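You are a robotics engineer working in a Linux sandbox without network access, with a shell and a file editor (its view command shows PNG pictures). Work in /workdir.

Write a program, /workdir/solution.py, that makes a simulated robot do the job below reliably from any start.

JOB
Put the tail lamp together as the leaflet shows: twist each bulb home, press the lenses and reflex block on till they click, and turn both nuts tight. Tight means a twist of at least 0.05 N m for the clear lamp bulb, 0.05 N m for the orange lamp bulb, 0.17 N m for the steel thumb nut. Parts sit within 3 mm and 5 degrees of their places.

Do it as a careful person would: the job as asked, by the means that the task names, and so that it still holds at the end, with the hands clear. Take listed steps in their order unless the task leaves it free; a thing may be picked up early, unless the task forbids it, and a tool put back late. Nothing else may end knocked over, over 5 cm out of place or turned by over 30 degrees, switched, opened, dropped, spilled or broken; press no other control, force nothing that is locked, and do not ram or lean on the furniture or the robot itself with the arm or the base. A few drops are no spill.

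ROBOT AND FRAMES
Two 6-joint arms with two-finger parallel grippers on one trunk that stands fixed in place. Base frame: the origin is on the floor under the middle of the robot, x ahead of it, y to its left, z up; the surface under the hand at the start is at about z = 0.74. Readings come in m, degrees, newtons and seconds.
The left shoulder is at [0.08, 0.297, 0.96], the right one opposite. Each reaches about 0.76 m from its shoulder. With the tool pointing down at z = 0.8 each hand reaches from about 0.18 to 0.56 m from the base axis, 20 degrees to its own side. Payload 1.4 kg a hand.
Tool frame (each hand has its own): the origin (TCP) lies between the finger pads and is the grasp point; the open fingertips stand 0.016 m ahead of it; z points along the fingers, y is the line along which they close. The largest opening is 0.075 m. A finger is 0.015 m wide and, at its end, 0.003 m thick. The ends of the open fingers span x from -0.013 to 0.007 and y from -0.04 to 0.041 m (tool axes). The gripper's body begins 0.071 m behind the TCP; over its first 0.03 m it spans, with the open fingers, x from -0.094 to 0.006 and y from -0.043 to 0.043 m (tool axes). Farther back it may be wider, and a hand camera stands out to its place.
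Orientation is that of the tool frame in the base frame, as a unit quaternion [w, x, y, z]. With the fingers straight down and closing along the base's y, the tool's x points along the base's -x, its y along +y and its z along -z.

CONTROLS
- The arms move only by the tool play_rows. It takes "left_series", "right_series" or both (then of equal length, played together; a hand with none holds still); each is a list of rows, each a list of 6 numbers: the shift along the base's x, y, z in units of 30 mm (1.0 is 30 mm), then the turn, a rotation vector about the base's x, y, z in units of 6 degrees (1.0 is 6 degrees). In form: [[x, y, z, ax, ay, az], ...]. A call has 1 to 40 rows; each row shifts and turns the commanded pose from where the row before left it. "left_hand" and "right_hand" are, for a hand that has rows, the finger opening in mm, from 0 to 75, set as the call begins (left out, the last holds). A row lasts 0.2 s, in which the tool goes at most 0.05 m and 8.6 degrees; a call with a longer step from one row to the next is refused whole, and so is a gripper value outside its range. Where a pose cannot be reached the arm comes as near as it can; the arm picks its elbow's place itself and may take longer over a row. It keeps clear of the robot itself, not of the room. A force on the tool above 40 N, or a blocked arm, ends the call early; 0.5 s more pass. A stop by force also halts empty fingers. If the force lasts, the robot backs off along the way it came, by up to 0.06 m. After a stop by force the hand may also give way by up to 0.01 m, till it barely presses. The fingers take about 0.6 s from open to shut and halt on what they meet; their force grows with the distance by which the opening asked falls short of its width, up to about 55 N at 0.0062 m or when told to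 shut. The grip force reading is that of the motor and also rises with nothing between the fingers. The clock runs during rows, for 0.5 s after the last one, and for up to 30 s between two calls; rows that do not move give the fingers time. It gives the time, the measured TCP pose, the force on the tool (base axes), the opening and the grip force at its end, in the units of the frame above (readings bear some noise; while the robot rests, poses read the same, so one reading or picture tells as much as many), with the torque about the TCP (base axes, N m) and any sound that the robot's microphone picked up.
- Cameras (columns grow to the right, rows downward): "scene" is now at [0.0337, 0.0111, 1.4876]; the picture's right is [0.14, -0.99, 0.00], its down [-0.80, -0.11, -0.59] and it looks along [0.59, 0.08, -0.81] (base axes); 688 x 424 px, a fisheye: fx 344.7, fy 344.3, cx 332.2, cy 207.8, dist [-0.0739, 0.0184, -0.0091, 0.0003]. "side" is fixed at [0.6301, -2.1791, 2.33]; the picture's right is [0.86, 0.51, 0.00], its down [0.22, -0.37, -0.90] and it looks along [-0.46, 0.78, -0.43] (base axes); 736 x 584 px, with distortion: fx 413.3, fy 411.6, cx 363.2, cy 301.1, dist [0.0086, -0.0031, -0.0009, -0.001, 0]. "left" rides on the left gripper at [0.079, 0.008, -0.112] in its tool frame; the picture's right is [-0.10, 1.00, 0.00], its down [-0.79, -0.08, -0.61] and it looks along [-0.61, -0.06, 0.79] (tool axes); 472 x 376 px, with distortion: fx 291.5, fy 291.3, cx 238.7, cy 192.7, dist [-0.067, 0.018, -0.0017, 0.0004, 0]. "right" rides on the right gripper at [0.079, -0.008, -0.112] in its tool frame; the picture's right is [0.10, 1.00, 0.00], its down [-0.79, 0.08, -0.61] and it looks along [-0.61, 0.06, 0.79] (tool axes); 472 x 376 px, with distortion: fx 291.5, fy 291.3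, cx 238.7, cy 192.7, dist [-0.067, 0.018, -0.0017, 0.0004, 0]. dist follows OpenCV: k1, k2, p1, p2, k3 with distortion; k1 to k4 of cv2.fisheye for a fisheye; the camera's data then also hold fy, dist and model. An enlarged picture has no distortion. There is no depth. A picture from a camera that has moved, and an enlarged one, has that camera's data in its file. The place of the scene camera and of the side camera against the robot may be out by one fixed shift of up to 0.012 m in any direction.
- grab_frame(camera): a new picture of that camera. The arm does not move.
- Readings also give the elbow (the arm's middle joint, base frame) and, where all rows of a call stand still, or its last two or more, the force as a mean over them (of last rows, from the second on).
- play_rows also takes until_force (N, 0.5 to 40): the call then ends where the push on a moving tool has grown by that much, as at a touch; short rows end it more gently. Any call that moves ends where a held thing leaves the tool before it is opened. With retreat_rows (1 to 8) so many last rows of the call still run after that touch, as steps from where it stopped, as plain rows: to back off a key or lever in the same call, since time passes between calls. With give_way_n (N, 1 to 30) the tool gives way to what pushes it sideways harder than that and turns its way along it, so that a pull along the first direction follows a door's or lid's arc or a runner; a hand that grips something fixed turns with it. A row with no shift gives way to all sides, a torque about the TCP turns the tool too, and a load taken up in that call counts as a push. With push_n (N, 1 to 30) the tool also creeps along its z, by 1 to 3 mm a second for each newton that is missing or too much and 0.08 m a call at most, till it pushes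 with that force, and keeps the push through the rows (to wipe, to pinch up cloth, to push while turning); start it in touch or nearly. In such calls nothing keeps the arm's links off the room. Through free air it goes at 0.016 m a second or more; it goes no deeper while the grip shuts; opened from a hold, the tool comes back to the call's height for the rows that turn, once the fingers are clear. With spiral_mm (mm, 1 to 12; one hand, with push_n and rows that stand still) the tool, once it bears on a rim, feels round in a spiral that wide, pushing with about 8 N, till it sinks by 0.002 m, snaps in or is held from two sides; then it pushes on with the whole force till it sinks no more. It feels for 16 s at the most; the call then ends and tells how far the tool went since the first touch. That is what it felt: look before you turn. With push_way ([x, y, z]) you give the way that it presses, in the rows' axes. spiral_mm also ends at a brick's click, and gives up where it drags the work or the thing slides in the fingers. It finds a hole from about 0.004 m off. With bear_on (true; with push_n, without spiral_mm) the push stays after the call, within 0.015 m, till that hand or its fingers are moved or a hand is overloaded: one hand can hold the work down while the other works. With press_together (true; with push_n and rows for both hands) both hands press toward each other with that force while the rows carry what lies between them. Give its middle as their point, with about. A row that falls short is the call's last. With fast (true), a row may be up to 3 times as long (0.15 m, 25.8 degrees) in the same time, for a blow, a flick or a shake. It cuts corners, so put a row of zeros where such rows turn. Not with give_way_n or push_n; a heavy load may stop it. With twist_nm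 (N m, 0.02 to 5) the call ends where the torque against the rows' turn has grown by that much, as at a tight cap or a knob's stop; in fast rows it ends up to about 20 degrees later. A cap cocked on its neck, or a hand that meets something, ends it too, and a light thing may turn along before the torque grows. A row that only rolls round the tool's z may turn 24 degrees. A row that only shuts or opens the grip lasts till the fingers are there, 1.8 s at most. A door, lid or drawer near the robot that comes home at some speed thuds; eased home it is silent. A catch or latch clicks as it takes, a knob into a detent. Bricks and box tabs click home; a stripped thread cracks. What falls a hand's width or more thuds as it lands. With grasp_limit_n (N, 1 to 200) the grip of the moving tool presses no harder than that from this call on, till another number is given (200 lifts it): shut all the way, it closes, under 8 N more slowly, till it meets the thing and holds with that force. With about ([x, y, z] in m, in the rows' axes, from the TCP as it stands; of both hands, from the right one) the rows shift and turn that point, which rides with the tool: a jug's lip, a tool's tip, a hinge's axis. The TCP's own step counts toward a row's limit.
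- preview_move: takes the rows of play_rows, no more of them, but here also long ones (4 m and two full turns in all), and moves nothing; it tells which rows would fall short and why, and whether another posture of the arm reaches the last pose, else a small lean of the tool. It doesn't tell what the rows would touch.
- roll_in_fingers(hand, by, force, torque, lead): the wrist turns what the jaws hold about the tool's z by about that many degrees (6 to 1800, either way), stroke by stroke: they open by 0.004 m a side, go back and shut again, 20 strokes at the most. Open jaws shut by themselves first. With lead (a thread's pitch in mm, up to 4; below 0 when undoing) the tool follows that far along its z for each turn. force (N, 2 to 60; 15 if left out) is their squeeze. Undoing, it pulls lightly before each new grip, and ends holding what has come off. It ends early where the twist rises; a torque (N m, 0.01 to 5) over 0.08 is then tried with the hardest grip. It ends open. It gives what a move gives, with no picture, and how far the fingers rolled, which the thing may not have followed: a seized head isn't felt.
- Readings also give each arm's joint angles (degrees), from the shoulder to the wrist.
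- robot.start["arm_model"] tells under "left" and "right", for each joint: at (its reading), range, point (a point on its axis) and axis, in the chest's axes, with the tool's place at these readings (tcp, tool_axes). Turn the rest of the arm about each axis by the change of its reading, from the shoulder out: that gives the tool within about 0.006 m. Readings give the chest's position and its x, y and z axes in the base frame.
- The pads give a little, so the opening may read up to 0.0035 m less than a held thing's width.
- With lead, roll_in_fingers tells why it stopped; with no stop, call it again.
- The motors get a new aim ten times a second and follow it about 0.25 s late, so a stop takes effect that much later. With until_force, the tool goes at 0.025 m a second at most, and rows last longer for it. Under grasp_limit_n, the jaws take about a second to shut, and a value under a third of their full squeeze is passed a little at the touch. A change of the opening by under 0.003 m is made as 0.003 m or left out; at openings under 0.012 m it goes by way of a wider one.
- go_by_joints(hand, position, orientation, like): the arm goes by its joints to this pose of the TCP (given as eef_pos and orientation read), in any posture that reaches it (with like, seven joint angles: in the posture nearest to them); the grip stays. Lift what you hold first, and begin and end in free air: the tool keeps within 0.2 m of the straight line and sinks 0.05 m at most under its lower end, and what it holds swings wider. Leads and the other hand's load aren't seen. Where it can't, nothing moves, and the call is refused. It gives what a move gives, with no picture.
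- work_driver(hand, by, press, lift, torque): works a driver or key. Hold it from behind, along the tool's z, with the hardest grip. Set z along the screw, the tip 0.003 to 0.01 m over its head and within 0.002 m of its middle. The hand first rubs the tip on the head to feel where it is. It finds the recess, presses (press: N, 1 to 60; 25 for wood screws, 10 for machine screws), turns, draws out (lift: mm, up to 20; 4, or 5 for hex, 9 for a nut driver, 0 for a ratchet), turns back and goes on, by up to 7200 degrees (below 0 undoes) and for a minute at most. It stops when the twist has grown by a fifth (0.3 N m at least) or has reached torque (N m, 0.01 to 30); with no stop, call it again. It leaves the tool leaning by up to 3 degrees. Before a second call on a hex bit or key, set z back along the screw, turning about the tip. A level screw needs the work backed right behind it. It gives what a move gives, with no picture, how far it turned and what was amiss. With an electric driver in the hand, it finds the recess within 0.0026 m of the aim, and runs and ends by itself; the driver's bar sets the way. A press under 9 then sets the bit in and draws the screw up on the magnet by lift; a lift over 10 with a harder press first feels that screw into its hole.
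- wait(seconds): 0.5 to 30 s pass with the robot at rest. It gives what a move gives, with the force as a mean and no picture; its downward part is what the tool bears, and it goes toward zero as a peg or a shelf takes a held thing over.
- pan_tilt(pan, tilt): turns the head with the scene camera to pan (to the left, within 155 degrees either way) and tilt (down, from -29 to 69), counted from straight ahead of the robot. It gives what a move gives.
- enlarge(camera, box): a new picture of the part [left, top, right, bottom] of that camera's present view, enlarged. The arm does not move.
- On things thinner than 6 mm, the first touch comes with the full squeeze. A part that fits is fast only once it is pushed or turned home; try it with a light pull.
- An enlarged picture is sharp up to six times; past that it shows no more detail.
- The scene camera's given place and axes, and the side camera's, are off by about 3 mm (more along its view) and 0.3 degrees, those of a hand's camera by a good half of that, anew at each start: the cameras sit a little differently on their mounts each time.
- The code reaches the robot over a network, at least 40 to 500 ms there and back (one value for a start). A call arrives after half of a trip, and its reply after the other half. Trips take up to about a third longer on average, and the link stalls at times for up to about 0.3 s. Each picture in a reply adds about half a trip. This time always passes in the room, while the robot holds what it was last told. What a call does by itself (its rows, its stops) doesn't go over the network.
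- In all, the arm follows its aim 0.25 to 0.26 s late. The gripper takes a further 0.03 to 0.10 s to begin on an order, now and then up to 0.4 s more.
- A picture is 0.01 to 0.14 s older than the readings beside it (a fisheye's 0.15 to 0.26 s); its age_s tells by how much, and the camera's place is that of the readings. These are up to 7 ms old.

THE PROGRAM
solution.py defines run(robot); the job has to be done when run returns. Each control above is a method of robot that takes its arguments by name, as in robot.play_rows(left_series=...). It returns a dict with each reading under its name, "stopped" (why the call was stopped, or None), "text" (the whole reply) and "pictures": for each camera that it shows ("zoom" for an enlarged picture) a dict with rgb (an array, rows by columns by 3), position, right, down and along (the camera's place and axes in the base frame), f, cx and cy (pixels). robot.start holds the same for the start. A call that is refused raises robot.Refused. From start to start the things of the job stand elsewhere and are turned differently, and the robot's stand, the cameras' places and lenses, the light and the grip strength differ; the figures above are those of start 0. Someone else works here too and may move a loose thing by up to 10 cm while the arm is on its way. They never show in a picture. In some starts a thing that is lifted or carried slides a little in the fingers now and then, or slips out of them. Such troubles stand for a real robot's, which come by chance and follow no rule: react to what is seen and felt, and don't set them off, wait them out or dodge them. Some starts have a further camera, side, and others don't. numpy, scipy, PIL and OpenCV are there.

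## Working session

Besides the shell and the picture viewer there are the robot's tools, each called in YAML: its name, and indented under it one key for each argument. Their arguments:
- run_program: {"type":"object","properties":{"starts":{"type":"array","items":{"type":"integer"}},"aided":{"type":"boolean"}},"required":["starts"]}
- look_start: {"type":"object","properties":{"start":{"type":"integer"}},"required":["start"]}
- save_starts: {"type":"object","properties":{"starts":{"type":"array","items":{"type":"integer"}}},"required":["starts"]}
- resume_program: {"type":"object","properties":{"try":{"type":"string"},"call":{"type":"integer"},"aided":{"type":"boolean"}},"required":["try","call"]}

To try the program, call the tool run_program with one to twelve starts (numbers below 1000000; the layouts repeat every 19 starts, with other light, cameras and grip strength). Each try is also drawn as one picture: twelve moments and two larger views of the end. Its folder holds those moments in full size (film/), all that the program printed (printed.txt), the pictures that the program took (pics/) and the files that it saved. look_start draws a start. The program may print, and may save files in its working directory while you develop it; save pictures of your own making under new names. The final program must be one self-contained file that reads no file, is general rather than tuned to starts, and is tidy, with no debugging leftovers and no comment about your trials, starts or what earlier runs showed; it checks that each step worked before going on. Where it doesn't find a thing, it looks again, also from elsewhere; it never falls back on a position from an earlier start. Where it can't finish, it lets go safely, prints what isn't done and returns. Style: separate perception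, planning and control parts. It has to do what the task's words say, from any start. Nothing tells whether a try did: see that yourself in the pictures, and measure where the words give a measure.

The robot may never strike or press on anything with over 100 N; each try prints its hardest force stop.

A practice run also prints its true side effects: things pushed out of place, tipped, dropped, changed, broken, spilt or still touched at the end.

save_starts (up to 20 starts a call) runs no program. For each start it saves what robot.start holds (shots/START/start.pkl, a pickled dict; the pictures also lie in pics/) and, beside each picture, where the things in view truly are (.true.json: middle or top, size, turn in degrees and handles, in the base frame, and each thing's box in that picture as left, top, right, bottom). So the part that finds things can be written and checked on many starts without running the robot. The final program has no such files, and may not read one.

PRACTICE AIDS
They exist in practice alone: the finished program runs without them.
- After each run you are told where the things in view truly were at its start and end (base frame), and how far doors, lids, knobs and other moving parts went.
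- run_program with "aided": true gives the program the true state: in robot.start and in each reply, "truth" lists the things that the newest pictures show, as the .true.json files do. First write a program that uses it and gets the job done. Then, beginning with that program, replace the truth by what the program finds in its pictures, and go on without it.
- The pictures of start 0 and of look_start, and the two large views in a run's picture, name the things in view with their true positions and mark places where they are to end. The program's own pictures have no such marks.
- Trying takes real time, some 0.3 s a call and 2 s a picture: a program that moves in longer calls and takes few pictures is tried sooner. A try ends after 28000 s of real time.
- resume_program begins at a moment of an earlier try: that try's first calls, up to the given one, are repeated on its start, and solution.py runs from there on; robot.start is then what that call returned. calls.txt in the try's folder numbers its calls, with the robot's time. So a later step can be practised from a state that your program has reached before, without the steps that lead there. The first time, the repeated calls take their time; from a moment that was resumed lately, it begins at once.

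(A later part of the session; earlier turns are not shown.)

```bash
cd /workdir && cat src/a_geometry.py src/b_shapes.py src/c_parts.py
```

```text
import contextlib
import functools
import itertools
from dataclasses import dataclass, replace

import cv2
import numpy as np
from scipy import ndimage
from scipy.spatial import ConvexHull
from scipy.spatial.transform import Rotation

# =============================================================================
# Geometry: poses are 4 x 4 matrices, lengths are in metres, angles in radians
# =============================================================================

MM = 0.001
DEG = np.pi / 180
EX, EY, EZ = np.eye(3)
SIDES = ("left", "right")
TABLE = 0.74
DOWN = np.diag([-1.0, 1.0, -1.0])       # the tool with its fingers straight down


def unit(vector):
    return np.asarray(vector, float) / max(np.linalg.norm(vector), 1e-12)


def turn(vector):
    """Rotation matrix of a rotation vector."""
    return cv2.Rodrigues(np.asarray(vector, float))[0]


def turn_vector(matrix):
    return Rotation.from_matrix(matrix).as_rotvec()


def pose(position=(0, 0, 0), rotation=None):
    result = np.eye(4)
    result[:3, 3] = position
    if rotation is not None:
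        result[:3, :3] = rotation
    return result


def inverse(frame):
    return pose(-frame[:3, :3].T @ frame[:3, 3], frame[:3, :3].T)


def carry(frame, points):
    """Points of a frame, given in that frame's parent."""
    return np.asarray(points, float) @ frame[:3, :3].T + frame[:3, 3]


def shifted(frame, shift):
    return pose(frame[:3, 3] + shift, frame[:3, :3])


def turned(frame, vector, centre=None):
    """The frame turned by a rotation vector about a point (by default its origin)."""
    centre = frame[:3, 3] if centre is None else centre
    rotation = turn(vector)
    return pose(centre + rotation @ (frame[:3, 3] - centre), rotation @ frame[:3, :3])


def difference(goal, frame):
    """Shift and rotation vector that lead from a frame to a goal."""
    return goal[:3, 3] - frame[:3, 3], turn_vector(goal[:3, :3] @ frame[:3, :3].T)


def straight(start, end, stride):
    """Poses on the way from one pose to another, no farther apart than a stride; the start is left out."""
    shift, angle = difference(end, start)
    count = int(max(np.linalg.norm(shift) / stride, np.linalg.norm(angle) / (6 * DEG))) + 1
    return [turned(shifted(start, shift * share), angle * share) for share in np.arange(1, count + 1) / count]


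def heading(frame):
    return np.arctan2(frame[1, 0], frame[0, 0])


def wrap(angle, period=2 * np.pi):
    return (angle + period / 2) % period - period / 2


def angle_between(first, second):
    return np.arccos(np.clip(unit(first) @ unit(second), -1, 1))


class Kinematics:
    """Closed-form model of an arm. Joints: yaw, shoulder, elbow, pitch, swing, roll."""

    OUTSET, UPPER, FORE, WRIST = 0.02, 0.264, 0.25225, 0.074
    FORE_BEND = -13.76 * DEG
    TOOL = np.array([0.044, 0.0, 0.1663])
    LOW = np.array([-140.0, -86, 12, -87, -86, -116]) * DEG
    HIGH = np.array([140.0, 116, 172, 87, 86, 116]) * DEG

    def __init__(self, side):
        self.mirror = 1.0 if side == "left" else -1.0
        self.root = np.array([0.06, 0.3 * self.mirror, 0.96])

    def within_limits(self, joints, margin):
        return np.clip(joints, self.LOW + margin, self.HIGH - margin)

    def chain(self, joints):
        """Tool pose, and a point and the axis of each joint."""
        yaw, shoulder, elbow, pitch, swing, roll = joints
        out = np.array([np.cos(yaw), np.sin(yaw), 0.0])
        across = np.array([-out[1], out[0], 0.0])

        def ray(angle):
            return np.sin(angle) * out + np.cos(angle) * EZ

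        lead = ray(shoulder + elbow + pitch)
        hinge = ray(shoulder + elbow + pitch + np.pi / 2)
        points = np.cumsum([self.root, self.OUTSET * out, self.UPPER * ray(shoulder),
                            self.FORE * ray(shoulder + elbow + self.FORE_BEND),
                            self.WRIST * lead, np.zeros(3)], axis=0)
        z = np.cos(swing) * lead + np.sin(swing) * across
        level = np.cos(swing) * across - np.sin(swing) * lead
        rotation = np.stack([np.cos(roll) * hinge + np.sin(roll) * level,
                             np.cos(roll) * level - np.sin(roll) * hinge, z], axis=1)
        axes = np.array([EZ, across, across, across, -hinge, z])
        return pose(points[5] + rotation @ self.TOOL, rotation), points, axes

    def forward(self, joints):
        return self.chain(joints)[0]

    def jacobian(self, joints):
        tool, points, axes = self.chain(joints)
        return np.hstack([np.cross(axes, tool[:3, 3] - points), axes]).T

    def solve(self, tools, offsets=0.0):
        """Joints for one pose or a stack of poses, and their room to the limits (below 0: unreachable).

        offsets tells by how much the joints stand beyond their readings."""
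        rotation = tools[..., :3, :3]
        x, z = rotation[..., 0], rotation[..., 2]
        wrist = tools[..., :3, 3] - rotation @ self.TOOL - self.root
        yaw = np.arctan2(wrist[..., 1], wrist[..., 0])
        cos, sin = np.cos(yaw), np.sin(yaw)
        swing = np.arcsin(np.clip(z[..., 1] * cos - z[..., 0] * sin, -1, 1))
        lead = np.arctan2(z[..., 0] * cos + z[..., 1] * sin, z[..., 2]) % (2 * np.pi)
        hinge = np.stack([np.cos(lead) * cos, np.cos(lead) * sin, -np.sin(lead)], axis=-1)
        roll = np.arctan2(-np.sum(rotation[..., 1] * hinge, -1), np.sum(x * hinge, -1))
        out = np.hypot(wrist[..., 0], wrist[..., 1]) - self.OUTSET - self.WRIST * np.sin(lead)
        up = wrist[..., 2] - self.WRIST * np.cos(lead)
        span = np.hypot(out, up)
        bend = np.arccos(np.clip((span ** 2 - self.UPPER ** 2 - self.FORE ** 2)
                                 / (2 * self.UPPER * self.FORE), -1, 1))
        shoulder = np.arctan2(out, up) - np.arctan2(self.FORE * np.sin(bend),
                                                    self.UPPER + self.FORE * np.cos(bend))
        elbow = bend - self.FORE_BEND
        joints = np.stack([yaw, shoulder, elbow, lead - shoulder - elbow, swing, roll], axis=-1)
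        room = np.minimum(joints - offsets - self.LOW, self.HIGH - joints + offsets).min(axis=-1)
        stretch = np.minimum(self.UPPER + self.FORE - span, 0) * 10
        return joints, np.minimum(room, (bend - 20 * DEG) / 2 + stretch)
# =============================================================================
# Shapes: edges for the cameras, convex solids for hiding and for collisions.
# Shapes are drawn in millimetres and kept in metres.
# =============================================================================


def passes_ball(eye, points, middle, radius):
    """Whether the line of sight to each point touches a ball."""
    rays, middle = points - eye, middle - eye
    lengths, along = np.einsum("ij,ij->i", rays, rays), rays @ middle
    share = np.minimum(np.maximum(along / lengths, 0), 1)
    return share * (share * lengths - 2 * along) + middle @ middle < radius ** 2


class Solid:
    """A convex body. One with an open top can be looked into from above, one of glass from anywhere."""

    def __init__(self, corners, open_top=False, glass=False):
        hull = ConvexHull(np.asarray(corners, float) * MM)
        self.corners = hull.points[hull.vertices]
        self.triangles = hull.points[hull.simplices]
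        planes = np.unique(hull.equations.round(7), axis=0)
        self.normals, self.offsets = planes[:, :3], planes[:, 3]
        self.middle = (self.corners.min(0) + self.corners.max(0)) / 2
        self.radius = np.linalg.norm(self.corners - self.middle, axis=1).max()
        self.open_top, self.glass = open_top, glass

    def hides(self, eye, points, swell):
        """Whether the body, swollen by so much, lies between the eye and each point."""
        hidden = np.zeros(len(points), bool)
        near = passes_ball(eye, points, self.middle, self.radius + 2 * abs(swell))
        if not near.any() or (self.glass and swell < 0):
            return hidden
        start = points[near] @ self.normals.T + self.offsets - swell
        slope = eye @ self.normals.T + self.offsets - swell - start
        cross = -start / np.where(slope == 0, 1e-12, slope)
        leaving = np.where(slope >= 0, cross, 1.0)
        entry = np.where(slope < 0, cross, 0.0).max(1).clip(0)
        blocked = entry < leaving.min(1)
        if self.open_top:
            blocked &= ~((entry == 0) & (self.normals[leaving.argmin(1), 2] > 0.99))
        hidden[near] = blocked
        return hidden

    def extent(self, way):
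        """How far the body reaches from its middle along a direction."""
        return (-(self.normals @ self.middle + self.offsets) / np.maximum(self.normals @ way, 1e-6)).min()

    def surface(self, spacing):
        """Points spread over the body's skin."""
        points = []
        for a, b, c in self.triangles:
            count = int(max(np.linalg.norm(b - a), np.linalg.norm(c - a)) / spacing * 2) + 1
            u, v = np.triu_indices(count + 1)
            points.append(a + np.outer(u / count, b - a) + np.outer(1 - v / count, c - a))
        points = np.vstack([self.corners] + points)
        first = np.unique(np.round(points / spacing), axis=0, return_index=True)[1]
        return np.vstack([self.corners, points[first[first >= len(self.corners)]]])


def box_corners(x, y, z):
    return list(itertools.product(x, y, z))


def round_corners(profile, x=0.0, count=12):
    """Corners of a body of revolution about an upright axis; the profile lists (radius, height)."""
    angles = np.arange(count) * 2 * np.pi / count
    return [(x + r * np.cos(a), r * np.sin(a), z) for r, z in profile for a in angles]


class Shape:
    """Edges, outlines and solids of a rigid thing."""

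    def __init__(self):
        self.edges = np.zeros((0, 15))      # middle, tangent, two face normals, fillet, weight, length
        self.profiles = np.zeros((0, 7))    # x, radius, height, outward and upward normal, weight, length
        self.domes = []
        self.solids = []

    def corners(self):
        return np.vstack([solid.corners for solid in self.solids])

    def middle(self):
        return (self.corners.min(0) + self.corners.max(0)) / 2

    def radius(self):
        return np.linalg.norm(self.corners - self.middle, axis=1).max()

    def _add_edges(self, points, tangents, first, second, fillet, weight, step):
        tangents, first, second = (np.broadcast_to(v, points.shape) for v in (tangents, first, second))
        middles = (points - fillet * (first + second)) * MM
        extras = np.tile([fillet * MM, weight, step * MM], (len(points), 1))
        self.edges = np.vstack([self.edges, np.hstack([middles, tangents, first, second, extras])])

    def line(self, start, end, first, second, fillet=0.0, weight=1.0, trim=1.5):
        """A straight edge between two faces with these normals."""
        start, way = np.asarray(start, float), np.subtract(end, start)
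        lengths = np.arange(trim, np.linalg.norm(way) - trim, 1.0)
        self._add_edges(start + np.outer(lengths, unit(way)), unit(way), first, second, fillet, weight, 1.0)

    def ring(self, x, radius, height, outward=1.0, upward=1.0, fillet=0.0, weight=1.0):
        """A level round edge between a flat face and a wall; with outward 0 it is a mark on the face."""
        count = max(int(8 * radius), 40)
        angles = np.arange(count) * 2 * np.pi / count
        out = np.stack([np.cos(angles), np.sin(angles), 0 * angles], axis=1)
        self._add_edges(out * radius + [x, 0, height], np.cross(EZ, out), upward * EZ,
                        outward * out if outward else upward * EZ, fillet, weight, 2 * np.pi * radius / count)

    def rectangle(self, x, half_x, half_y, height, outward=1.0, upward=1.0, **style):
        """Four level edges between a flat face and walls."""
        for normal, out, along in ((EX, half_x, half_y), (-EX, half_x, half_y),
                                   (EY, half_y, half_x), (-EY, half_y, half_x)):
            middle, way = normal * out + [x, 0, height], np.cross(EZ, normal) * along
            self.line(middle - way, middle + way, upward * EZ, outward * normal, **style)

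    def block(self, x, half_x, half_y, bottom, top, fillet=0.0, weight=1.0, foot=0.4):
        """An upright box; foot weighs its lower edges."""
        self.rectangle(x, half_x, half_y, top, fillet=fillet, weight=weight)
        self.rectangle(x, half_x, half_y, bottom, upward=-1.0, weight=weight * foot)
        for a, b in itertools.product((-1, 1), repeat=2):
            self.line((x + a * half_x, b * half_y, bottom), (x + a * half_x, b * half_y, top),
                      a * EX, b * EY, fillet, weight)
        self.solids.append(Solid(box_corners((x - half_x, x + half_x), (-half_y, half_y), (bottom, top))))

    def lathe(self, x, profile, weight=1.0):
        """A smooth body of revolution; the profile lists (radius, height) from below."""
        for start, end in zip(profile, profile[1:]):
            way = np.subtract(end, start)
            for length in np.arange(0.4, np.linalg.norm(way), 0.8):
                r, z = (start + unit(way) * length) * MM
                self.profiles = np.vstack([self.profiles, [x * MM, r, z, unit(way)[1], -unit(way)[0],
                                                           weight, 0.8 * MM]])
        self.solids.append(Solid(round_corners(profile, x, 10)))

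    def dome(self, height, radius, rise, bottom):
        """The part above some level of an upright ellipsoid."""
        self.domes.append((EZ * height * MM, np.array([radius, radius, rise]) * MM, bottom * MM))

    def contours(self, eye):
        """What an eye sees: points, normals of their planes of sight, weights and lengths."""
        middle, tangent, first, second = (self.edges[:, i:i + 3] for i in (0, 3, 6, 9))
        fillet, weight, length = self.edges[:, 12:].T
        sight = eye - middle
        sight /= np.linalg.norm(sight, axis=1, keepdims=True)
        facing = (np.sum(first * sight, 1) > 0.03).astype(int) + (np.sum(second * sight, 1) > 0.03)
        normal = np.cross(tangent, sight)
        sine = np.linalg.norm(normal, axis=1) + 1e-9
        normal *= (np.where(np.sum(normal * (first + second), 1) < 0, -1, 1) / sine)[:, None]
        points = middle + fillet[:, None] * np.where(facing[:, None] == 1, normal, (first + second) * 0.707)
        weight = weight * np.where((facing == 2) & (fillet > 0), 0.5, 1.0)
        rows = [np.column_stack([points, normal, weight, length * sine])[facing > 0]]

        x, radius, height, outward, upward, weight, length = self.profiles.T
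        cosine = (outward * radius - upward * (eye[2] - height)) / (outward * np.hypot(eye[0] - x, eye[1]) + 1e-12)
        for side in (-1, 1):
            angle = np.arctan2(eye[1], eye[0] - x) + side * np.arccos(np.clip(cosine, -1, 1))
            cos, sin = np.cos(angle), np.sin(angle)
            rows.append(np.column_stack([x + radius * cos, radius * sin, height, outward * cos, outward * sin,
                                         upward, weight, length])[np.abs(cosine) < 1])
        for middle, radii, bottom in self.domes:
            sight = (eye - middle) / radii
            across = unit(np.cross(sight, [0.48, 0.6, 0.64]))
            angles = np.arange(100) * 2 * np.pi / 100
            circle = np.outer(np.cos(angles), across) + np.outer(np.sin(angles), np.cross(unit(sight), across))
            ball = sight / (sight @ sight) + circle * np.sqrt(max(1 - 1 / (sight @ sight), 0))
            points, normal = middle + ball * radii, ball / radii
            normal /= np.linalg.norm(normal, axis=1, keepdims=True)
            extras = np.tile([1.0, radii[0] * angles[1]], (len(angles), 1))
            rows.append(np.hstack([points, normal, extras])[points[:, 2] > bottom])
        rows = np.vstack(rows)
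        return rows[:, :3], rows[:, 3:6], rows[:, 6], rows[:, 7]


@dataclass(eq=False)
class Thing:
    """A shape at a place."""
    kind: str
    shape: Shape
    frame: np.ndarray
    swell: float = 1 * MM       # how much wider it may be than drawn, for what it hides
    colour: str = "grey"
    doubt: float = 1 * MM       # how far it may be from this place
    questioned: bool = False    # whether it has been looked for again because it showed badly

    @property
    def position(self):
        return self.frame[:3, 3]

    @property
    def middle(self):
        return carry(self.frame, self.shape.middle)

    @property
    def corners(self):
        return carry(self.frame, self.shape.corners)

    def at(self, frame):
        return replace(self, frame=frame)

    def hides(self, eye, points, swell, among=True):
        hidden = among & passes_ball(eye, points, self.middle, self.shape.radius + 2 * abs(swell))
        if hidden.any():
            back = inverse(self.frame)
            eye, points = carry(back, eye), carry(back, points[hidden])
            hidden[hidden] = np.any([solid.hides(eye, points, swell) for solid in self.shape.solids], axis=0)
        return hidden
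# The lamp, in millimetres. The plate's x runs from the STOP bay to the reflex block.
BAYS = (-112.0, -48.0, 16.0, 80.0)      # STOP, TURN, BACK, TAIL
BLOCK_BAY = 127.0
STUDS = (-168.3, 168.3)
PLATE_TOP, BOSS_TOP, SOCKET_TOP, STUD_TOP = 11.6, 16.8, 32.1, 37.0
REFLECTOR_FOOT, BULB_FOOT = 17.6, 20.0
RIM_TOP = 11.5
PLATE_WEIGHT = 5.3      # newtons
GLASS_MIDDLE = 34.3
BULB_TILT = 80      # degrees from upright, as a bulb lies on the table
RACK_HOLES, RACK_FLOOR, RACK_TOP = (-66.0, -22.0, 22.0, 66.0), 4.0, 13.3

# Spots of the fingers in tool axes: where they hold a part, and where they press on one.
PAD = np.array([-1.0, 0, 7.0]) * MM
FINGERTIP = np.array([4.0, 0, 16.0]) * MM
FINGER_TAPER = 0.27


def plate_shape():
    shape = Shape()
    shape.block(0, 183.0, 38.75, 4.0, PLATE_TOP, fillet=1.0, foot=0.2)
    shape.rectangle(0, 183.7, 39.5, 0, upward=-1.0, weight=0.4)
    shape.solids = [Solid(box_corners((-183, 183), (-38.75, 38.75), (0, PLATE_TOP)))]
    for x in BAYS:
        shape.block(x, 26.1, 26.1, PLATE_TOP, BOSS_TOP, fillet=1.0, foot=1.0)
        shape.lathe(x, [(10.1, BOSS_TOP), (10.1, SOCKET_TOP)], weight=0.4)
        shape.ring(x, 10.1, SOCKET_TOP, fillet=0.3, weight=0.6)
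        shape.ring(x, 7.7, SOCKET_TOP, outward=-1.0, fillet=0.3, weight=1.5)
    shape.block(BLOCK_BAY, 9.15, 26.1, PLATE_TOP, BOSS_TOP, fillet=1.0, foot=1.0)
    for x in STUDS:
        shape.lathe(x, [(2.4, PLATE_TOP), (2.4, STUD_TOP)], weight=0.5)
    return shape


def rim_shape():
    shape = Shape()
    shape.rectangle(0, 182.8, 38.75, RIM_TOP, fillet=0.7, trim=6)
    shape.rectangle(0, 182.8, 38.75, 0, upward=-1.0, weight=0.4, trim=6)
    windows = [(x, 29.9) for x in BAYS] + [(BLOCK_BAY, 12.9)]
    for x, half in windows:
        shape.rectangle(x, half, 29.9, RIM_TOP, outward=-1.0, fillet=0.7)
        shape.rectangle(x, half, 29.9, 0, outward=-1.0, upward=-1.0, weight=0.4)
    for x in STUDS:
        shape.ring(x, 3.4, RIM_TOP, outward=-1.0)
    ends = [-183] + [x + side * half for x, half in windows for side in (-1, 1)] + [183]
    shape.solids += [Solid(box_corners(x, (-39, 39), (0, RIM_TOP))) for x in zip(ends[::2], ends[1::2])]
    shape.solids += [Solid(box_corners((-183, 183), (30 * side, 39 * side), (0, RIM_TOP))) for side in (-1, 1)]
    return shape


def reflector_shape():
    shape = Shape()
    shape.ring(0, 24.75, 22.6)
    shape.ring(0, 23.45, 22.6, outward=0, weight=0.5)
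    shape.ring(0, 10.7, 6.1, outward=0, weight=1.5)
    shape.ring(0, 24.75, 13.6, upward=-1.0)
    shape.ring(0, 13.85, 4.8, upward=-1.0, weight=0.5)
    shape.ring(0, 13.85, -0.35, upward=-1.0)
    shape.lathe(0, [(13.85, 0), (13.85, 4.8)])
    shape.solids.append(Solid(round_corners([(13.85, 4.8), (24.9, 13.6), (24.9, 22.6)], count=16), open_top=True))
    return shape


def bulb_shape():
    shape = Shape()
    shape.lathe(0, [(7.3, 0), (7.3, 17.8)])
    shape.ring(0, 7.3, 0, upward=-1.0, fillet=0.8)
    shape.ring(0, 7.3, 17.8)
    neck = [(7.3, 17.8), (11.35, 28.8)]
    shape.lathe(0, neck)
    shape.dome(GLASS_MIDDLE, 12.4, 13.3, 28.8)
    dome = [(12.5 * np.cos(a), GLASS_MIDDLE + 13.6 * np.sin(a)) for a in np.linspace(0, 1.5, 5)]
    shape.solids[-1] = Solid(round_corners(neck + dome), glass=True)
    return shape


def nut_shape():
    """A knurled head on a narrower collar."""
    shape = Shape()
    shape.ring(0, 10.28, 16.0)
    shape.ring(0, 3.95, 16.0, outward=0, weight=2.0)
    shape.ring(0, 10.28, 5.0, upward=-1.0, weight=0.6)
    shape.ring(0, 7.28, 0, upward=-1.0, weight=0.6)
    shape.ring(0, 3.95, 0, outward=0, upward=-1.0, weight=2.0)
    shape.lathe(0, [(7.28, 0), (7.28, 5.0)], weight=0.3)
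    shape.lathe(0, [(10.28, 5.0), (10.28, 16.0)], weight=0.3)
    return shape


def box_shape(half_x, half_y, top):
    shape = Shape()
    shape.block(0, half_x, half_y, 0, top, fillet=1.0)
    return shape


def rack_shape():
    shape = Shape()
    shape.block(0, 85.0, 14.7, 0, RACK_TOP)
    for x in RACK_HOLES:
        shape.ring(x, 8.15, RACK_TOP, outward=-1.0, weight=1.5)
    shape.solids += [Solid(box_corners((85 * side, 95 * side), (-15, 15), (0, 4))) for side in (-1, 1)]
    return shape


def bare_shape(*bodies):
    shape = Shape()
    shape.solids += [Solid(corners) for corners in bodies]
    return shape


def finger_shape(side):
    """A finger in tool axes, with its pad at y = 0."""
    cuts = [(16, -4, 3), (6, -14, 5.5), (-9, -30, 9.5), (-37, -60, 18.5), (-57, -96, 25), (-71, -96, 25)]
    return bare_shape(*([corner for z, x, y in pair for corner in box_corners((x, 6.5), (0, side * y), (z,))]
                        for pair in zip(cuts, cuts[1:])))


def open_fingers_shape():
    """The outline of the wide open fingers, as their own camera sees it."""
    shape = bare_shape(box_corners((-45, -44), (-60, 60), (-37, -36)))
    cuts = [(14, -5.6, 3.1), (8, -11.1, 4.2), (0, -17.7, 5.6),
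            (-10, -23.7, 7.3), (-22, -31.5, 12.1), (-37, -42.1, 18.5)]
    for side, pair in itertools.product((-1, 1), zip(cuts, cuts[1:])):
        shape.line(*[(x, side * 37.5, z) for z, x, _ in pair], -side * EY, EZ, trim=0.5)
        shape.line(*[(6.5, side * (37.5 + y), z) for z, _, y in pair], EX, EZ, trim=0.5)
    return shape


def palm_shape():
    return bare_shape(box_corners((-98, 7), (-46, 46), (-95, -60)), round_corners([(31, -95), (36, -200)], -44))


def boom_shape(mirror):
    """The hand's camera on its boom."""
    camera = carry(pose((87, 8 * mirror, -122), turn(-EY * 37.5 * DEG)), box_corners(*[(-12, 12)] * 3))
    return bare_shape(box_corners((-20, 80), (8 * mirror - 7, 8 * mirror + 7), (-128, -116)), camera)


SHAPES = {"plate": plate_shape(), "rim": rim_shape(), "rack": rack_shape(), "reflector": reflector_shape(),
          "bulb": bulb_shape(), "nut": nut_shape(), "lens": box_shape(28.8, 28.8, 57.7),
          "block": box_shape(11.8, 28.8, 26.0)}
SYMMETRY = {"plate": 1, "rim": 1, "block": 2, "lens": 4, "reflector": 36, "bulb": 36, "nut": 36}
FINGERS = {side: finger_shape(side) for side in (-1, 1)}
OPEN_FINGERS = open_fingers_shape()
PALM = palm_shape()
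CHEST = Thing("chest", bare_shape(box_corners((-200, 170), (-430, 430), (0, 130))), pose(EZ * TABLE))
CHEST_FRONT, CHEST_MARGIN = 0.172, np.array([15, 0, 15]) * MM
HAZARD = Thing("hazard", bare_shape(round_corners([(140, 0), (140, 60)])), np.eye(4))
PLATE_ROOM = Thing("room", bare_shape(box_corners((-198, 198), (-54, 54), (0, 1))), np.eye(4))
BOOMS = {mirror: boom_shape(mirror) for mirror in (-1, 1)}


def resting(shape, rotation, place=(0, 0)):
    """The pose of a shape so turned that lies on the table with its middle over a place."""
    middle, lowest = rotation @ shape.middle, (shape.corners @ rotation[2]).min()
    return pose((place[0] - middle[0], place[1] - middle[1], TABLE - lowest), rotation)


def spins(kind):
    """The turns about its own axis that leave a part as it was."""
    return np.array([pose(rotation=turn(EZ * 2 * np.pi * step / SYMMETRY[kind])) for step in range(SYMMETRY[kind])])
```

```bash
cd /workdir && cat src/j_skills.py src/k_job.py
```

```text
# =============================================================================
# Control: what one hand does, guided by its camera
# =============================================================================

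GRIP_FORCE = {"reflector": 45, "bulb": 45, "lens": 45, "block": 45, "nut": 200, "rim": 200, "plate": 200}
TIGHT_LAG = {"bulb": 1.7 * DEG, "nut": 2.8 * DEG}       # the wrist gives by a degree for 0.125 N m
THREAD_LEAD = 1 * MM / (360 * DEG)
DRAG_FORCE = 4.0
MOUTH_TRIES = 1.7 * MM * np.array([0 * EX, 0 * EX, -EX, EX, EY, -EY])
STIR_FORCE = {"reflector": 2.0, "bulb": 1.2, "lens": 2.0, "block": 2.0, "nut": 1.4, "rim": 2.0}


class Hand:
    """An arm with its camera. Each skill checks its outcome and raises a Mishap if that is amiss."""

    def __init__(self, link, bench, side):
        self.link, self.bench = link, bench
        self.arm = Arm(link, side)
        self.eye = HandEye(link, bench, self.arm)
        self.parked = False

    def travel(self, goal, opening=None):
        path = plan_path(self.bench, self.arm, goal, max(opening or 0, self.arm.opening))
        if path is None:
            raise Mishap(f"the {self.arm.side} hand has no free way")
        self.parked = False
        self.arm.follow(path, opening=opening)
        self.arm.check_unhindered()

    def approach(self, goal, opening=None, focus=None):
        self.travel(goal, opening)
        if focus and len(LIES[focus.kind]) > 1:
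            self.eye.check_lie(focus)
        self.eye.check_surroundings(focus)

    def outstretched(self, bearing, reach, height, lean=0.0, aside=0.0):
        """A pose of the tool at some bearing and reach from the arm's root."""
        place = self.arm.kinematics.root * [1, 1, 0] + turn(EZ * bearing) @ [reach, 0, height]
        return leaning(place, bearing + aside, lean)

    def park(self):
        """Takes the arm out of the way of the other one and of the scene camera."""
        if not self.parked:
            self.travel(self.outstretched(88 * DEG * self.arm.mirror, 0.26, 0.98))
            self.parked = True

    def calibrate(self):
        """Learns where the camera and the tool truly are, from a few looks at the plate."""
        plate, mounted = self.bench.plate, False
        way = plate.position - self.arm.kinematics.root
        for reach, height, lean, aside in ((0.42, 0.93, 15, 0), (0.47, 0.89, 25, 25), (0.44, 0.88, 15, -25)):
            self.travel(self.outstretched(np.arctan2(way[1], way[0]), reach, height, lean * DEG, aside * DEG), WIDEST)
            mounted = mounted or self.eye.learn_mount()
            self.eye.locate(plate)

    def close_in(self, focus, local, heights, tolerance, spot=PAD):
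        """Comes down by these heights over a pose in the focus' frame till a spot of the tool is right above it."""
        arm = self.arm
        for height in heights:
            goal, tool = shifted(focus.frame @ local, EZ * height), arm.tool
            miss = carry(goal, spot) - carry(tool, spot)
            aligned = np.linalg.norm(difference(goal, tool)[1]) < 0.8 * DEG
            if aligned and np.linalg.norm(miss[:2]) < tolerance and abs(miss[2]) < 1.5 * MM + height / 20:
                return
            if arm.solve(goal)[1] < -5 * DEG:
                raise Mishap(f"the {focus.kind} is out of the {arm.side} hand's reach")
            arm.creep(shifted(tool, miss) if aligned else goal)
            arm.check_unhindered()
            self.eye.locate(focus)

    def pick(self, hop):
        arm, thing = self.arm, hop.thing
        focus = self.bench.plate if thing in self.bench.fitted else thing
        take = inverse(focus.frame) @ thing.frame @ hop.take
        self.approach(shifted(focus.frame @ take, EZ * 50 * MM), hop.opening, focus)
        self.close_in(focus, take, np.array([28, 26, 24]) * MM, 2 * MM)
        focus.doubt = 0.2 * MM      # from farther down, its heading shows less well
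        self.close_in(focus, take, np.array([1, 0, 0]) * MM, 1.2 * MM)
        if np.linalg.norm(difference(focus.frame @ take, arm.tool)[0]) > 8 * MM:
            raise Mishap(f"the fingers do not get to the {thing.kind}")
        arm.set_fingers(0, GRIP_FORCE[thing.kind])
        if abs(arm.opening + 1 * MM - hop.grasp.width) > 3 * MM:
            arm.set_fingers(hop.opening)
            raise Mishap(f"the fingers missed the {thing.kind}")
        grip = inverse(arm.tool) @ thing.frame
        arm.held, arm.grip = thing, shifted(grip, -EY * carry(grip @ hop.take, PAD)[1])
        self.bench.unseat(thing)
        arm.rise(25 * MM)
        self.eye.inspect()

    def let_go(self, opening, frame):
        """Leaves the held part, which is then taken to lie at a frame."""
        arm, thing = self.arm, self.arm.held
        thing.frame, thing.doubt, arm.held = frame, 3 * MM, None
        arm.follow([arm.tool], pause=0)     # takes the strain out of the joints
        arm.set_fingers(opening)
        arm.rise(40 * MM)

    def put_down(self, places):
        arm = self.arm
        frame, opening = self._plan_leave(places)
        goal = frame @ inverse(arm.grip)
        self.approach(shifted(goal, EZ * 60 * MM))
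        self.bench.hazards.append(frame[:3, 3])     # in case that the way down is blocked
        arm.follow(straight(arm.tool, shifted(goal, EZ * 15 * MM), 9 * MM))
        arm.creep(shifted(goal, -EZ * 1.5 * MM))
        self.bench.hazards.pop()
        self.let_go(opening, settled(arm.held.at(frame)))

    def _plan_leave(self, places):
        plan = plan_leave(self.bench, self.arm, places)
        if plan is None:
            raise Mishap(f"the {self.arm.held.kind} cannot be brought to its place with this grip")
        return plan

    def insert(self, seat):
        """Brings the held part down into a seat and leaves it there."""
        arm, thing, base, levels = self.arm, self.arm.held, self.bench.first(seat.base), seat.levels
        frame, opening = self._plan_leave([self.bench.place_of(seat)])
        local = shifted(inverse(base.frame) @ frame, -EZ * levels.release)
        self.travel(shifted(base.frame @ local @ inverse(arm.grip), EZ * levels.entry))
        self.eye.locate(base)
        self.eye.inspect()
        self.close_in(base, local @ inverse(arm.grip), [levels.entry - 3 * MM], 3 * MM, arm.grip[:3, 3])
        for mouth in levels.mouths:
            self._pass_mouth(base, shifted(local, EZ * mouth))
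        self._lower(base, shifted(local, EZ * levels.release))
        self.let_go(opening, shifted(base.frame @ local, EZ * levels.rest))

    def _miss(self, base, local):
        """How far the held part's foot is from a pose in the base's frame."""
        return (self.arm.tool @ self.arm.grip - base.frame @ local)[:3, 3]

    def _pass_mouth(self, base, local):
        """Lines the held part up just above a mouth and works it in; failing that, a little to each side."""
        arm = self.arm

        def inside():
            self.eye.locate(base)
            self.eye.inspect()
            miss = self._miss(base, local)
            return miss[2] < -2.6 * MM and np.linalg.norm(miss[:2]) < 4.5 * MM

        for aside in MOUTH_TRIES:
            aim = shifted(local, turn(EZ * (heading(arm.tool) - heading(base.frame))) @ aside)
            self.close_in(base, aim @ inverse(arm.grip), np.array([5, 3.5, 2.5, 2]) * MM, 1 * MM, arm.grip[:3, 3])
            arm.creep(shifted(arm.tool, -self._miss(base, aim) - EZ * 5.5 * MM), 3 * MM)
            if inside():
                return
            self._stir(base, aim, 3.5 * MM)
            if inside():
                return
            arm.rise(10 * MM)
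            self.eye.locate(base)
        raise Mishap(f"the {arm.held.kind} does not go into its seat")

    def _lower(self, base, local):
        """Takes the held part on down to a pose in the base's frame, and works it loose where it sticks."""
        arm = self.arm
        for push, enough in np.array([(2, 1.8), (6, 1.8), (7, 1.8), (12, 4), (20, 4)]) * MM:
            if (height := self._miss(base, local)[2]) < enough:
                break
            if push > 6 * MM:
                self._stir(base, shifted(local, EZ * height), min(height - 1 * MM, 3.5 * MM))
            goal = shifted(base.frame @ local, np.r_[self._miss(base, local)[:2] / 2, -push])
            arm.follow(straight(arm.tool, goal @ inverse(arm.grip), 4 * MM))
            self.eye.locate(base)
        *aside, height = self._miss(base, local)
        if height > 4 * MM or np.linalg.norm(aside) > 6 * MM:
            raise Mishap(f"the {arm.held.kind} does not go down into its seat")

    def _stir(self, base, local, depth):
        """Bears lightly on a mouth, twisting and feeling round in growing circles, till the part sinks or slides."""
        arm, foot = self.arm, base.frame @ local
        angles, twist = np.arange(10) * np.pi / 4, min(2 * MM / arm.held.shape.radius, 2.5 * DEG)
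        for aside in np.geomspace(0.45, STIR_FORCE[arm.held.kind], 6):
            tools = np.array([turned(foot, EZ * twist * np.sin(0.55 * angle)) for angle in angles]) @ inverse(arm.grip)
            forces = aside * np.column_stack([np.cos(angles), np.sin(angles), 0 * angles]) - (1.7 + aside) * EZ
            arm.push(tools, arm.grip[:3, 3], forces, pause=0)
            miss = self._miss(base, local)
            if miss[2] < -depth or np.linalg.norm(miss[:2]) > 4 * MM:
                break
            angles += 10 * np.pi / 4
        else:
            arm.push(foot @ inverse(arm.grip), arm.grip[:3, 3], np.outer([3.5, 4.5, 5], -EZ))
        arm.push(foot @ inverse(arm.grip), arm.grip[:3, 3], np.outer([2], -EZ), pause=0)

    def withdraw(self):
        """Gets clear of the work after a mishap, and puts down what is held."""
        arm = self.arm
        if not arm.held and arm.squeezing:
            arm.set_fingers(arm.opening + 6 * MM)
        if arm.tool[2, 3] < TABLE + 0.1:
            arm.rise(40 * MM)
        arm.restate()
        if arm.held:
            self.put_down(free_places(self.bench, arm.held) or [arm.held.frame])

    def check_seated(self, seat, height):
        """Makes sure that the part in a seat stands straight, and no higher than this."""
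        thing, plate = seat.thing, self.bench.plate
        local = inverse(plate.frame) @ thing.frame
        try:
            self.eye.locate(thing, spread(np.array([0.7, 0.7, 3]) * MM, np.array([2, 2, 0.5]) * DEG))
            seen = inverse(plate.frame) @ thing.frame
        finally:
            thing.frame = plate.frame @ local
        if seen[2, 3] > height + 3 * MM or angle_between(seen[:3, 2], EZ) > 8 * DEG:
            raise Mishap(f"the {seat.name} does not sit as it should")

    def drag(self, drag):
        """Bears on a part with a fingertip and draws it along the table."""
        arm, thing = self.arm, drag.thing
        self.approach(shifted(thing.frame @ drag.take, EZ * 35 * MM), WIDEST, thing)
        self.close_in(thing, drag.take, np.array([10, 6, 5]) * MM, 2 * MM, drag.spot)
        start, bearing = thing.frame @ drag.take, -DRAG_FORCE * EZ
        path = straight(start, shifted(start, drag.pull), 4 * MM)
        arm.push(start, drag.spot, np.outer([0, 0.4, 0.7, 1], bearing), pause=0)
        self.bench.forget(thing)
        arm.push(np.array(path), drag.spot, [bearing + 0.5 * DRAG_FORCE * unit(drag.pull)] * len(path))
        arm.push(arm.tool, drag.spot, np.outer([0.7, 0.3, 0], bearing), pause=0)
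        arm.rise(35 * MM)

    def press(self, tool, strengths):
        """Presses ever harder with the shut fingers at this pose; tells whether something clicked."""
        arm, plate = self.arm, self.bench.plate
        local = inverse(plate.frame) @ tool
        self.approach(shifted(tool, EZ * 25 * MM), 0.0, plate)
        self.close_in(plate, local, np.array([6, 4]) * MM, 2 * MM, FINGERTIP)
        arm.creep(shifted(plate.frame @ local, -EZ * 3 * MM), 4 * MM)
        for forces in itertools.pairwise((1, *strengths)):
            arm.push(arm.tool, FINGERTIP, np.outer(np.linspace(*forces, 5)[1:], -EZ), pause=3)
            if clicked := self.link.has_heard("snap"):
                break
        arm.push(arm.tool, FINGERTIP, np.outer([10, 5, 2, 0], -EZ))
        arm.rise(30 * MM)
        return clicked

    def twist(self, seat, stroke, most):
        """Turns a seated part clockwise, stroke by stroke; tells whether it got tight."""
        arm, thing, plate = self.arm, seat.thing, self.bench.plate

        def arc(start, end, lift=0.0):
            bearings = np.linspace(start, end, int(abs(end - start) / (7.5 * DEG)) + 2)[1:]
            return [shifted(twisting_tool(thing, bearing, stroke.lean), EZ * lift) for bearing in bearings]

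        self.approach(arc(stroke.start, stroke.start, 40 * MM)[0], stroke.opening, plate)
        self.close_in(plate, inverse(plate.frame) @ arc(stroke.start, stroke.start)[0], [22 * MM, 20 * MM], 1.5 * MM)
        tight, gripped, total = False, True, 0.0
        while gripped and not tight and total < most:
            if total:
                arm.follow(arc(stroke.end, stroke.start, 2 * MM))
                self.eye.locate(plate)
            self.close_in(plate, inverse(plate.frame) @ arc(stroke.start, stroke.start)[0], [1 * MM] * 2, 2 * MM)
            arm.creep(arc(stroke.start, stroke.start)[0])
            arm.set_fingers(0, GRIP_FORCE[thing.kind])
            if gripped := arm.opening > 15 * MM:
                room = thing.position[2] - TABLE - seat.levels.home
                tight, angle = self._stroke(arc, stroke, TIGHT_LAG[thing.kind], warily=room < 0.1 * MM)
                total += max(angle, 5 * DEG)
                thing.frame = shifted(thing.frame, -EZ * (room if tight else min(room, THREAD_LEAD * angle)))
            arm.set_fingers(stroke.opening)
        arm.rise(35 * MM)
        return tight

    def _stroke(self, arc, stroke, tight_lag, warily):
        """Turns the gripped part freely, and by small steps where it resists. Tells if it is tight, and the angle."""
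        arm, bearing, small_steps = self.arm, stroke.start, 8 * warily
        while bearing > stroke.end + 1e-6:
            if small_steps:
                goal = max(bearing - 2.5 * DEG, stroke.end)
                arm.follow(arc(bearing, goal, -1 * MM), pause=2)
                bearing, small_steps = goal, small_steps - 1
            elif arm.follow(arc(bearing, stroke.end, -1 * MM), twist_nm=0.12):
                bearing, small_steps = bearing + wrap(heading(arm.tool) + np.pi - bearing), 8
            else:
                bearing = stroke.end
            if arm.lag > tight_lag:
                return True, stroke.start - bearing
        return False, stroke.start - bearing
# =============================================================================
# The job
# =============================================================================

PATIENCE = 30       # attempts in a row that make no further part fast, before giving up
# For parts that are twisted: the opening between strokes, the stroke wanted, and the most that they may need.
TWISTS = {"bulb": (34 * MM, 110 * DEG, 300 * DEG), "nut": (30 * MM, 200 * DEG, 4000 * DEG)}

CLICK_FORCES, NUDGE_FORCES = (15, 22, 28, 34), (10,)
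NUDGE_SPOTS = {"reflector": (24, 0), "rim": (165, 20)}      # for parts that only lie in their seats


class Fitter:
    """Works through the leaflet's steps."""

    def __init__(self, robot):
        self.link, self.bench = Link(robot), Bench()
        self.overseer = Overseer(self.link, self.bench)
        self.hands = [Hand(self.link, self.bench, side) for side in SIDES]
        self.arms = [hand.arm for hand in self.hands]
        self.uncalibrated, self.troubled = list(self.hands), []
        self.planner = Planner(self.bench, self.arms)

    def undone(self):
        return [seat for seat in self.bench.seats if not seat.fast]

    def work(self):
        fewest, idle = len(self.undone()), 0
        while self.undone() and idle < PATIENCE:
            self.attempt(self.advance)
            if self.link.has_heard("pop"):      # a catch has let go, and it could be any of them
                for seat in self.bench.seats:
                    seat.fast &= not seat.clicked and seat.kind != "nut"
            idle = 0 if len(self.undone()) < fewest else idle + 1
            fewest = min(fewest, len(self.undone()))

    def leave(self):
        """Lets go of everything and takes the hands clear."""
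        for hand in self.troubled:
            self.attempt(hand.withdraw)
        for hand in self.hands:
            self.attempt(hand.park)

    def attempt(self, action):
        try:
            action()
        except Mishap as mishap:
            print(f"Mishap: {mishap}.")
            self.troubled = [hand for hand in self.hands if not hand.parked]

    def advance(self):
        """Does the next thing that there is to do."""
        step = next(step for step in self.bench.steps if self.undone()[0] in step)
        filled = [seat for seat in step if seat.thing and not seat.fast]
        if self.troubled:
            self.recover()
        elif not self.bench.plate:
            self.park()
            self.overseer.look_anew()
            if not self.bench.plate:
                raise Mishap("the back plate is not to be seen")
        elif self.uncalibrated:
            self.hand_of(self.uncalibrated[-1].arm).calibrate()
            self.uncalibrated.pop()
        elif filled and filled[0].failures > 1:
            self.reseat(filled[0])
        elif filled:
            self.fasten(filled[0])
        else:
            self.fetch([seat for seat in step if not seat.thing])

    def recover(self):
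        """Takes a hand away from where something went amiss, and sees how things stand."""
        self.troubled.pop().withdraw()
        if self.bench.plate and not self.troubled:
            self.take_stock()

    def take_stock(self):
        self.park()
        self.overseer.take_stock()

    def park(self):
        for hand in self.hands:
            hand.park()

    def hand_of(self, arm):
        """The hand of an arm, with the other one out of its way."""
        hand, other = sorted(self.hands, key=lambda hand: hand.arm is not arm)
        other.park()
        return hand

    def fetch(self, seats):
        """Makes one move towards filling one of these seats."""
        self.take_stock()
        move = self.planner.prepare() or self.planner.next_move(seats)
        if move is None:
            self.overseer.look_anew()
            raise Mishap(f"no part for the {seats[0].name} is in sight and in reach")
        if isinstance(move, Drag):
            self.hand_of(move.arm).drag(move)
        else:
            self.make_hop(move)

    def make_hop(self, hop):
        hand = self.hand_of(hop.arm)
        self.planner.shunned.append(hop.thing.frame @ hop.take)
        hand.pick(hop)
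        self.planner.shunned[-1] = hop.place @ hop.leave
        if hop.seat is None:
            hand.put_down([hop.place])
        else:
            hand.insert(hop.seat)
        if hop.seat in self.bench.seats:
            hop.seat.thing = hop.thing
            hand.check_seated(hop.seat, hop.seat.levels.rest)
            hop.seat.fast = hop.seat.kind in NUDGE_SPOTS
        self.planner.shunned.pop()

    def reseat(self, seat):
        """Takes a part that will not go home and seats it anew; if it cannot be taken, it is sought elsewhere."""
        seat.failures += 1
        if hop := seat.failures < 5 and self.planner.route(seat.thing, seats=[seat]):
            self.make_hop(hop)
        else:
            self.bench.forget(seat.thing)

    def fasten(self, seat):
        if seat.kind in TWISTS:
            self.twist_home(seat)
        elif seat.kind in NUDGE_SPOTS:
            self.nudge_home(seat)
        else:
            self.press_home(seat)
        seat.fast, seat.failures = True, 0

    def twist_home(self, seat):
        opening, wanted, most = TWISTS[seat.kind]
        stroke = plan_stroke(self.bench, self.arms, seat, opening, wanted)
        if stroke is None:
            raise Mishap(f"there is no room to turn the {seat.name}")
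        hand = self.hand_of(stroke.arm)
        if not hand.twist(seat, stroke, most):
            seat.failures += 1
            raise Mishap(f"the {seat.name} does not get tight")
        hand.check_seated(seat, seat.levels.home)

    def press(self, seat, spot, forces):
        """Presses on a spot of a seated part's top; gives the hand that did it."""
        thing = seat.thing
        point = carry(thing.frame, np.r_[np.multiply(spot, MM), thing.shape.corners[:, 2].max()])
        plan = plan_press(self.bench, self.arms, thing, point)
        if plan is None:
            raise Mishap(f"there is no room to press the {seat.name}")
        hand = self.hand_of(plan[0])
        seat.clicked |= hand.press(plan[1], forces)
        return hand

    def press_home(self, seat):
        self.press(seat, (0, 0), CLICK_FORCES)
        if not seat.clicked:
            seat.failures += 1
            raise Mishap(f"the {seat.name} does not click")
        seat.thing.frame = self.bench.place_of(seat, seat.levels.home)

    def nudge_home(self, seat):
        for side in (-1, 1):
            hand = self.press(seat, np.multiply(NUDGE_SPOTS[seat.kind], side), NUDGE_FORCES)
        seat.failures += 1
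        hand.check_seated(seat, seat.levels.home)


def run(robot):
    fitter = Fitter(robot)
    fitter.work()
    fitter.leave()
    undone = ", ".join(seat.name for seat in fitter.undone())
    print(f"Not done: {undone}." if undone else "The tail lamp is put together.")
```

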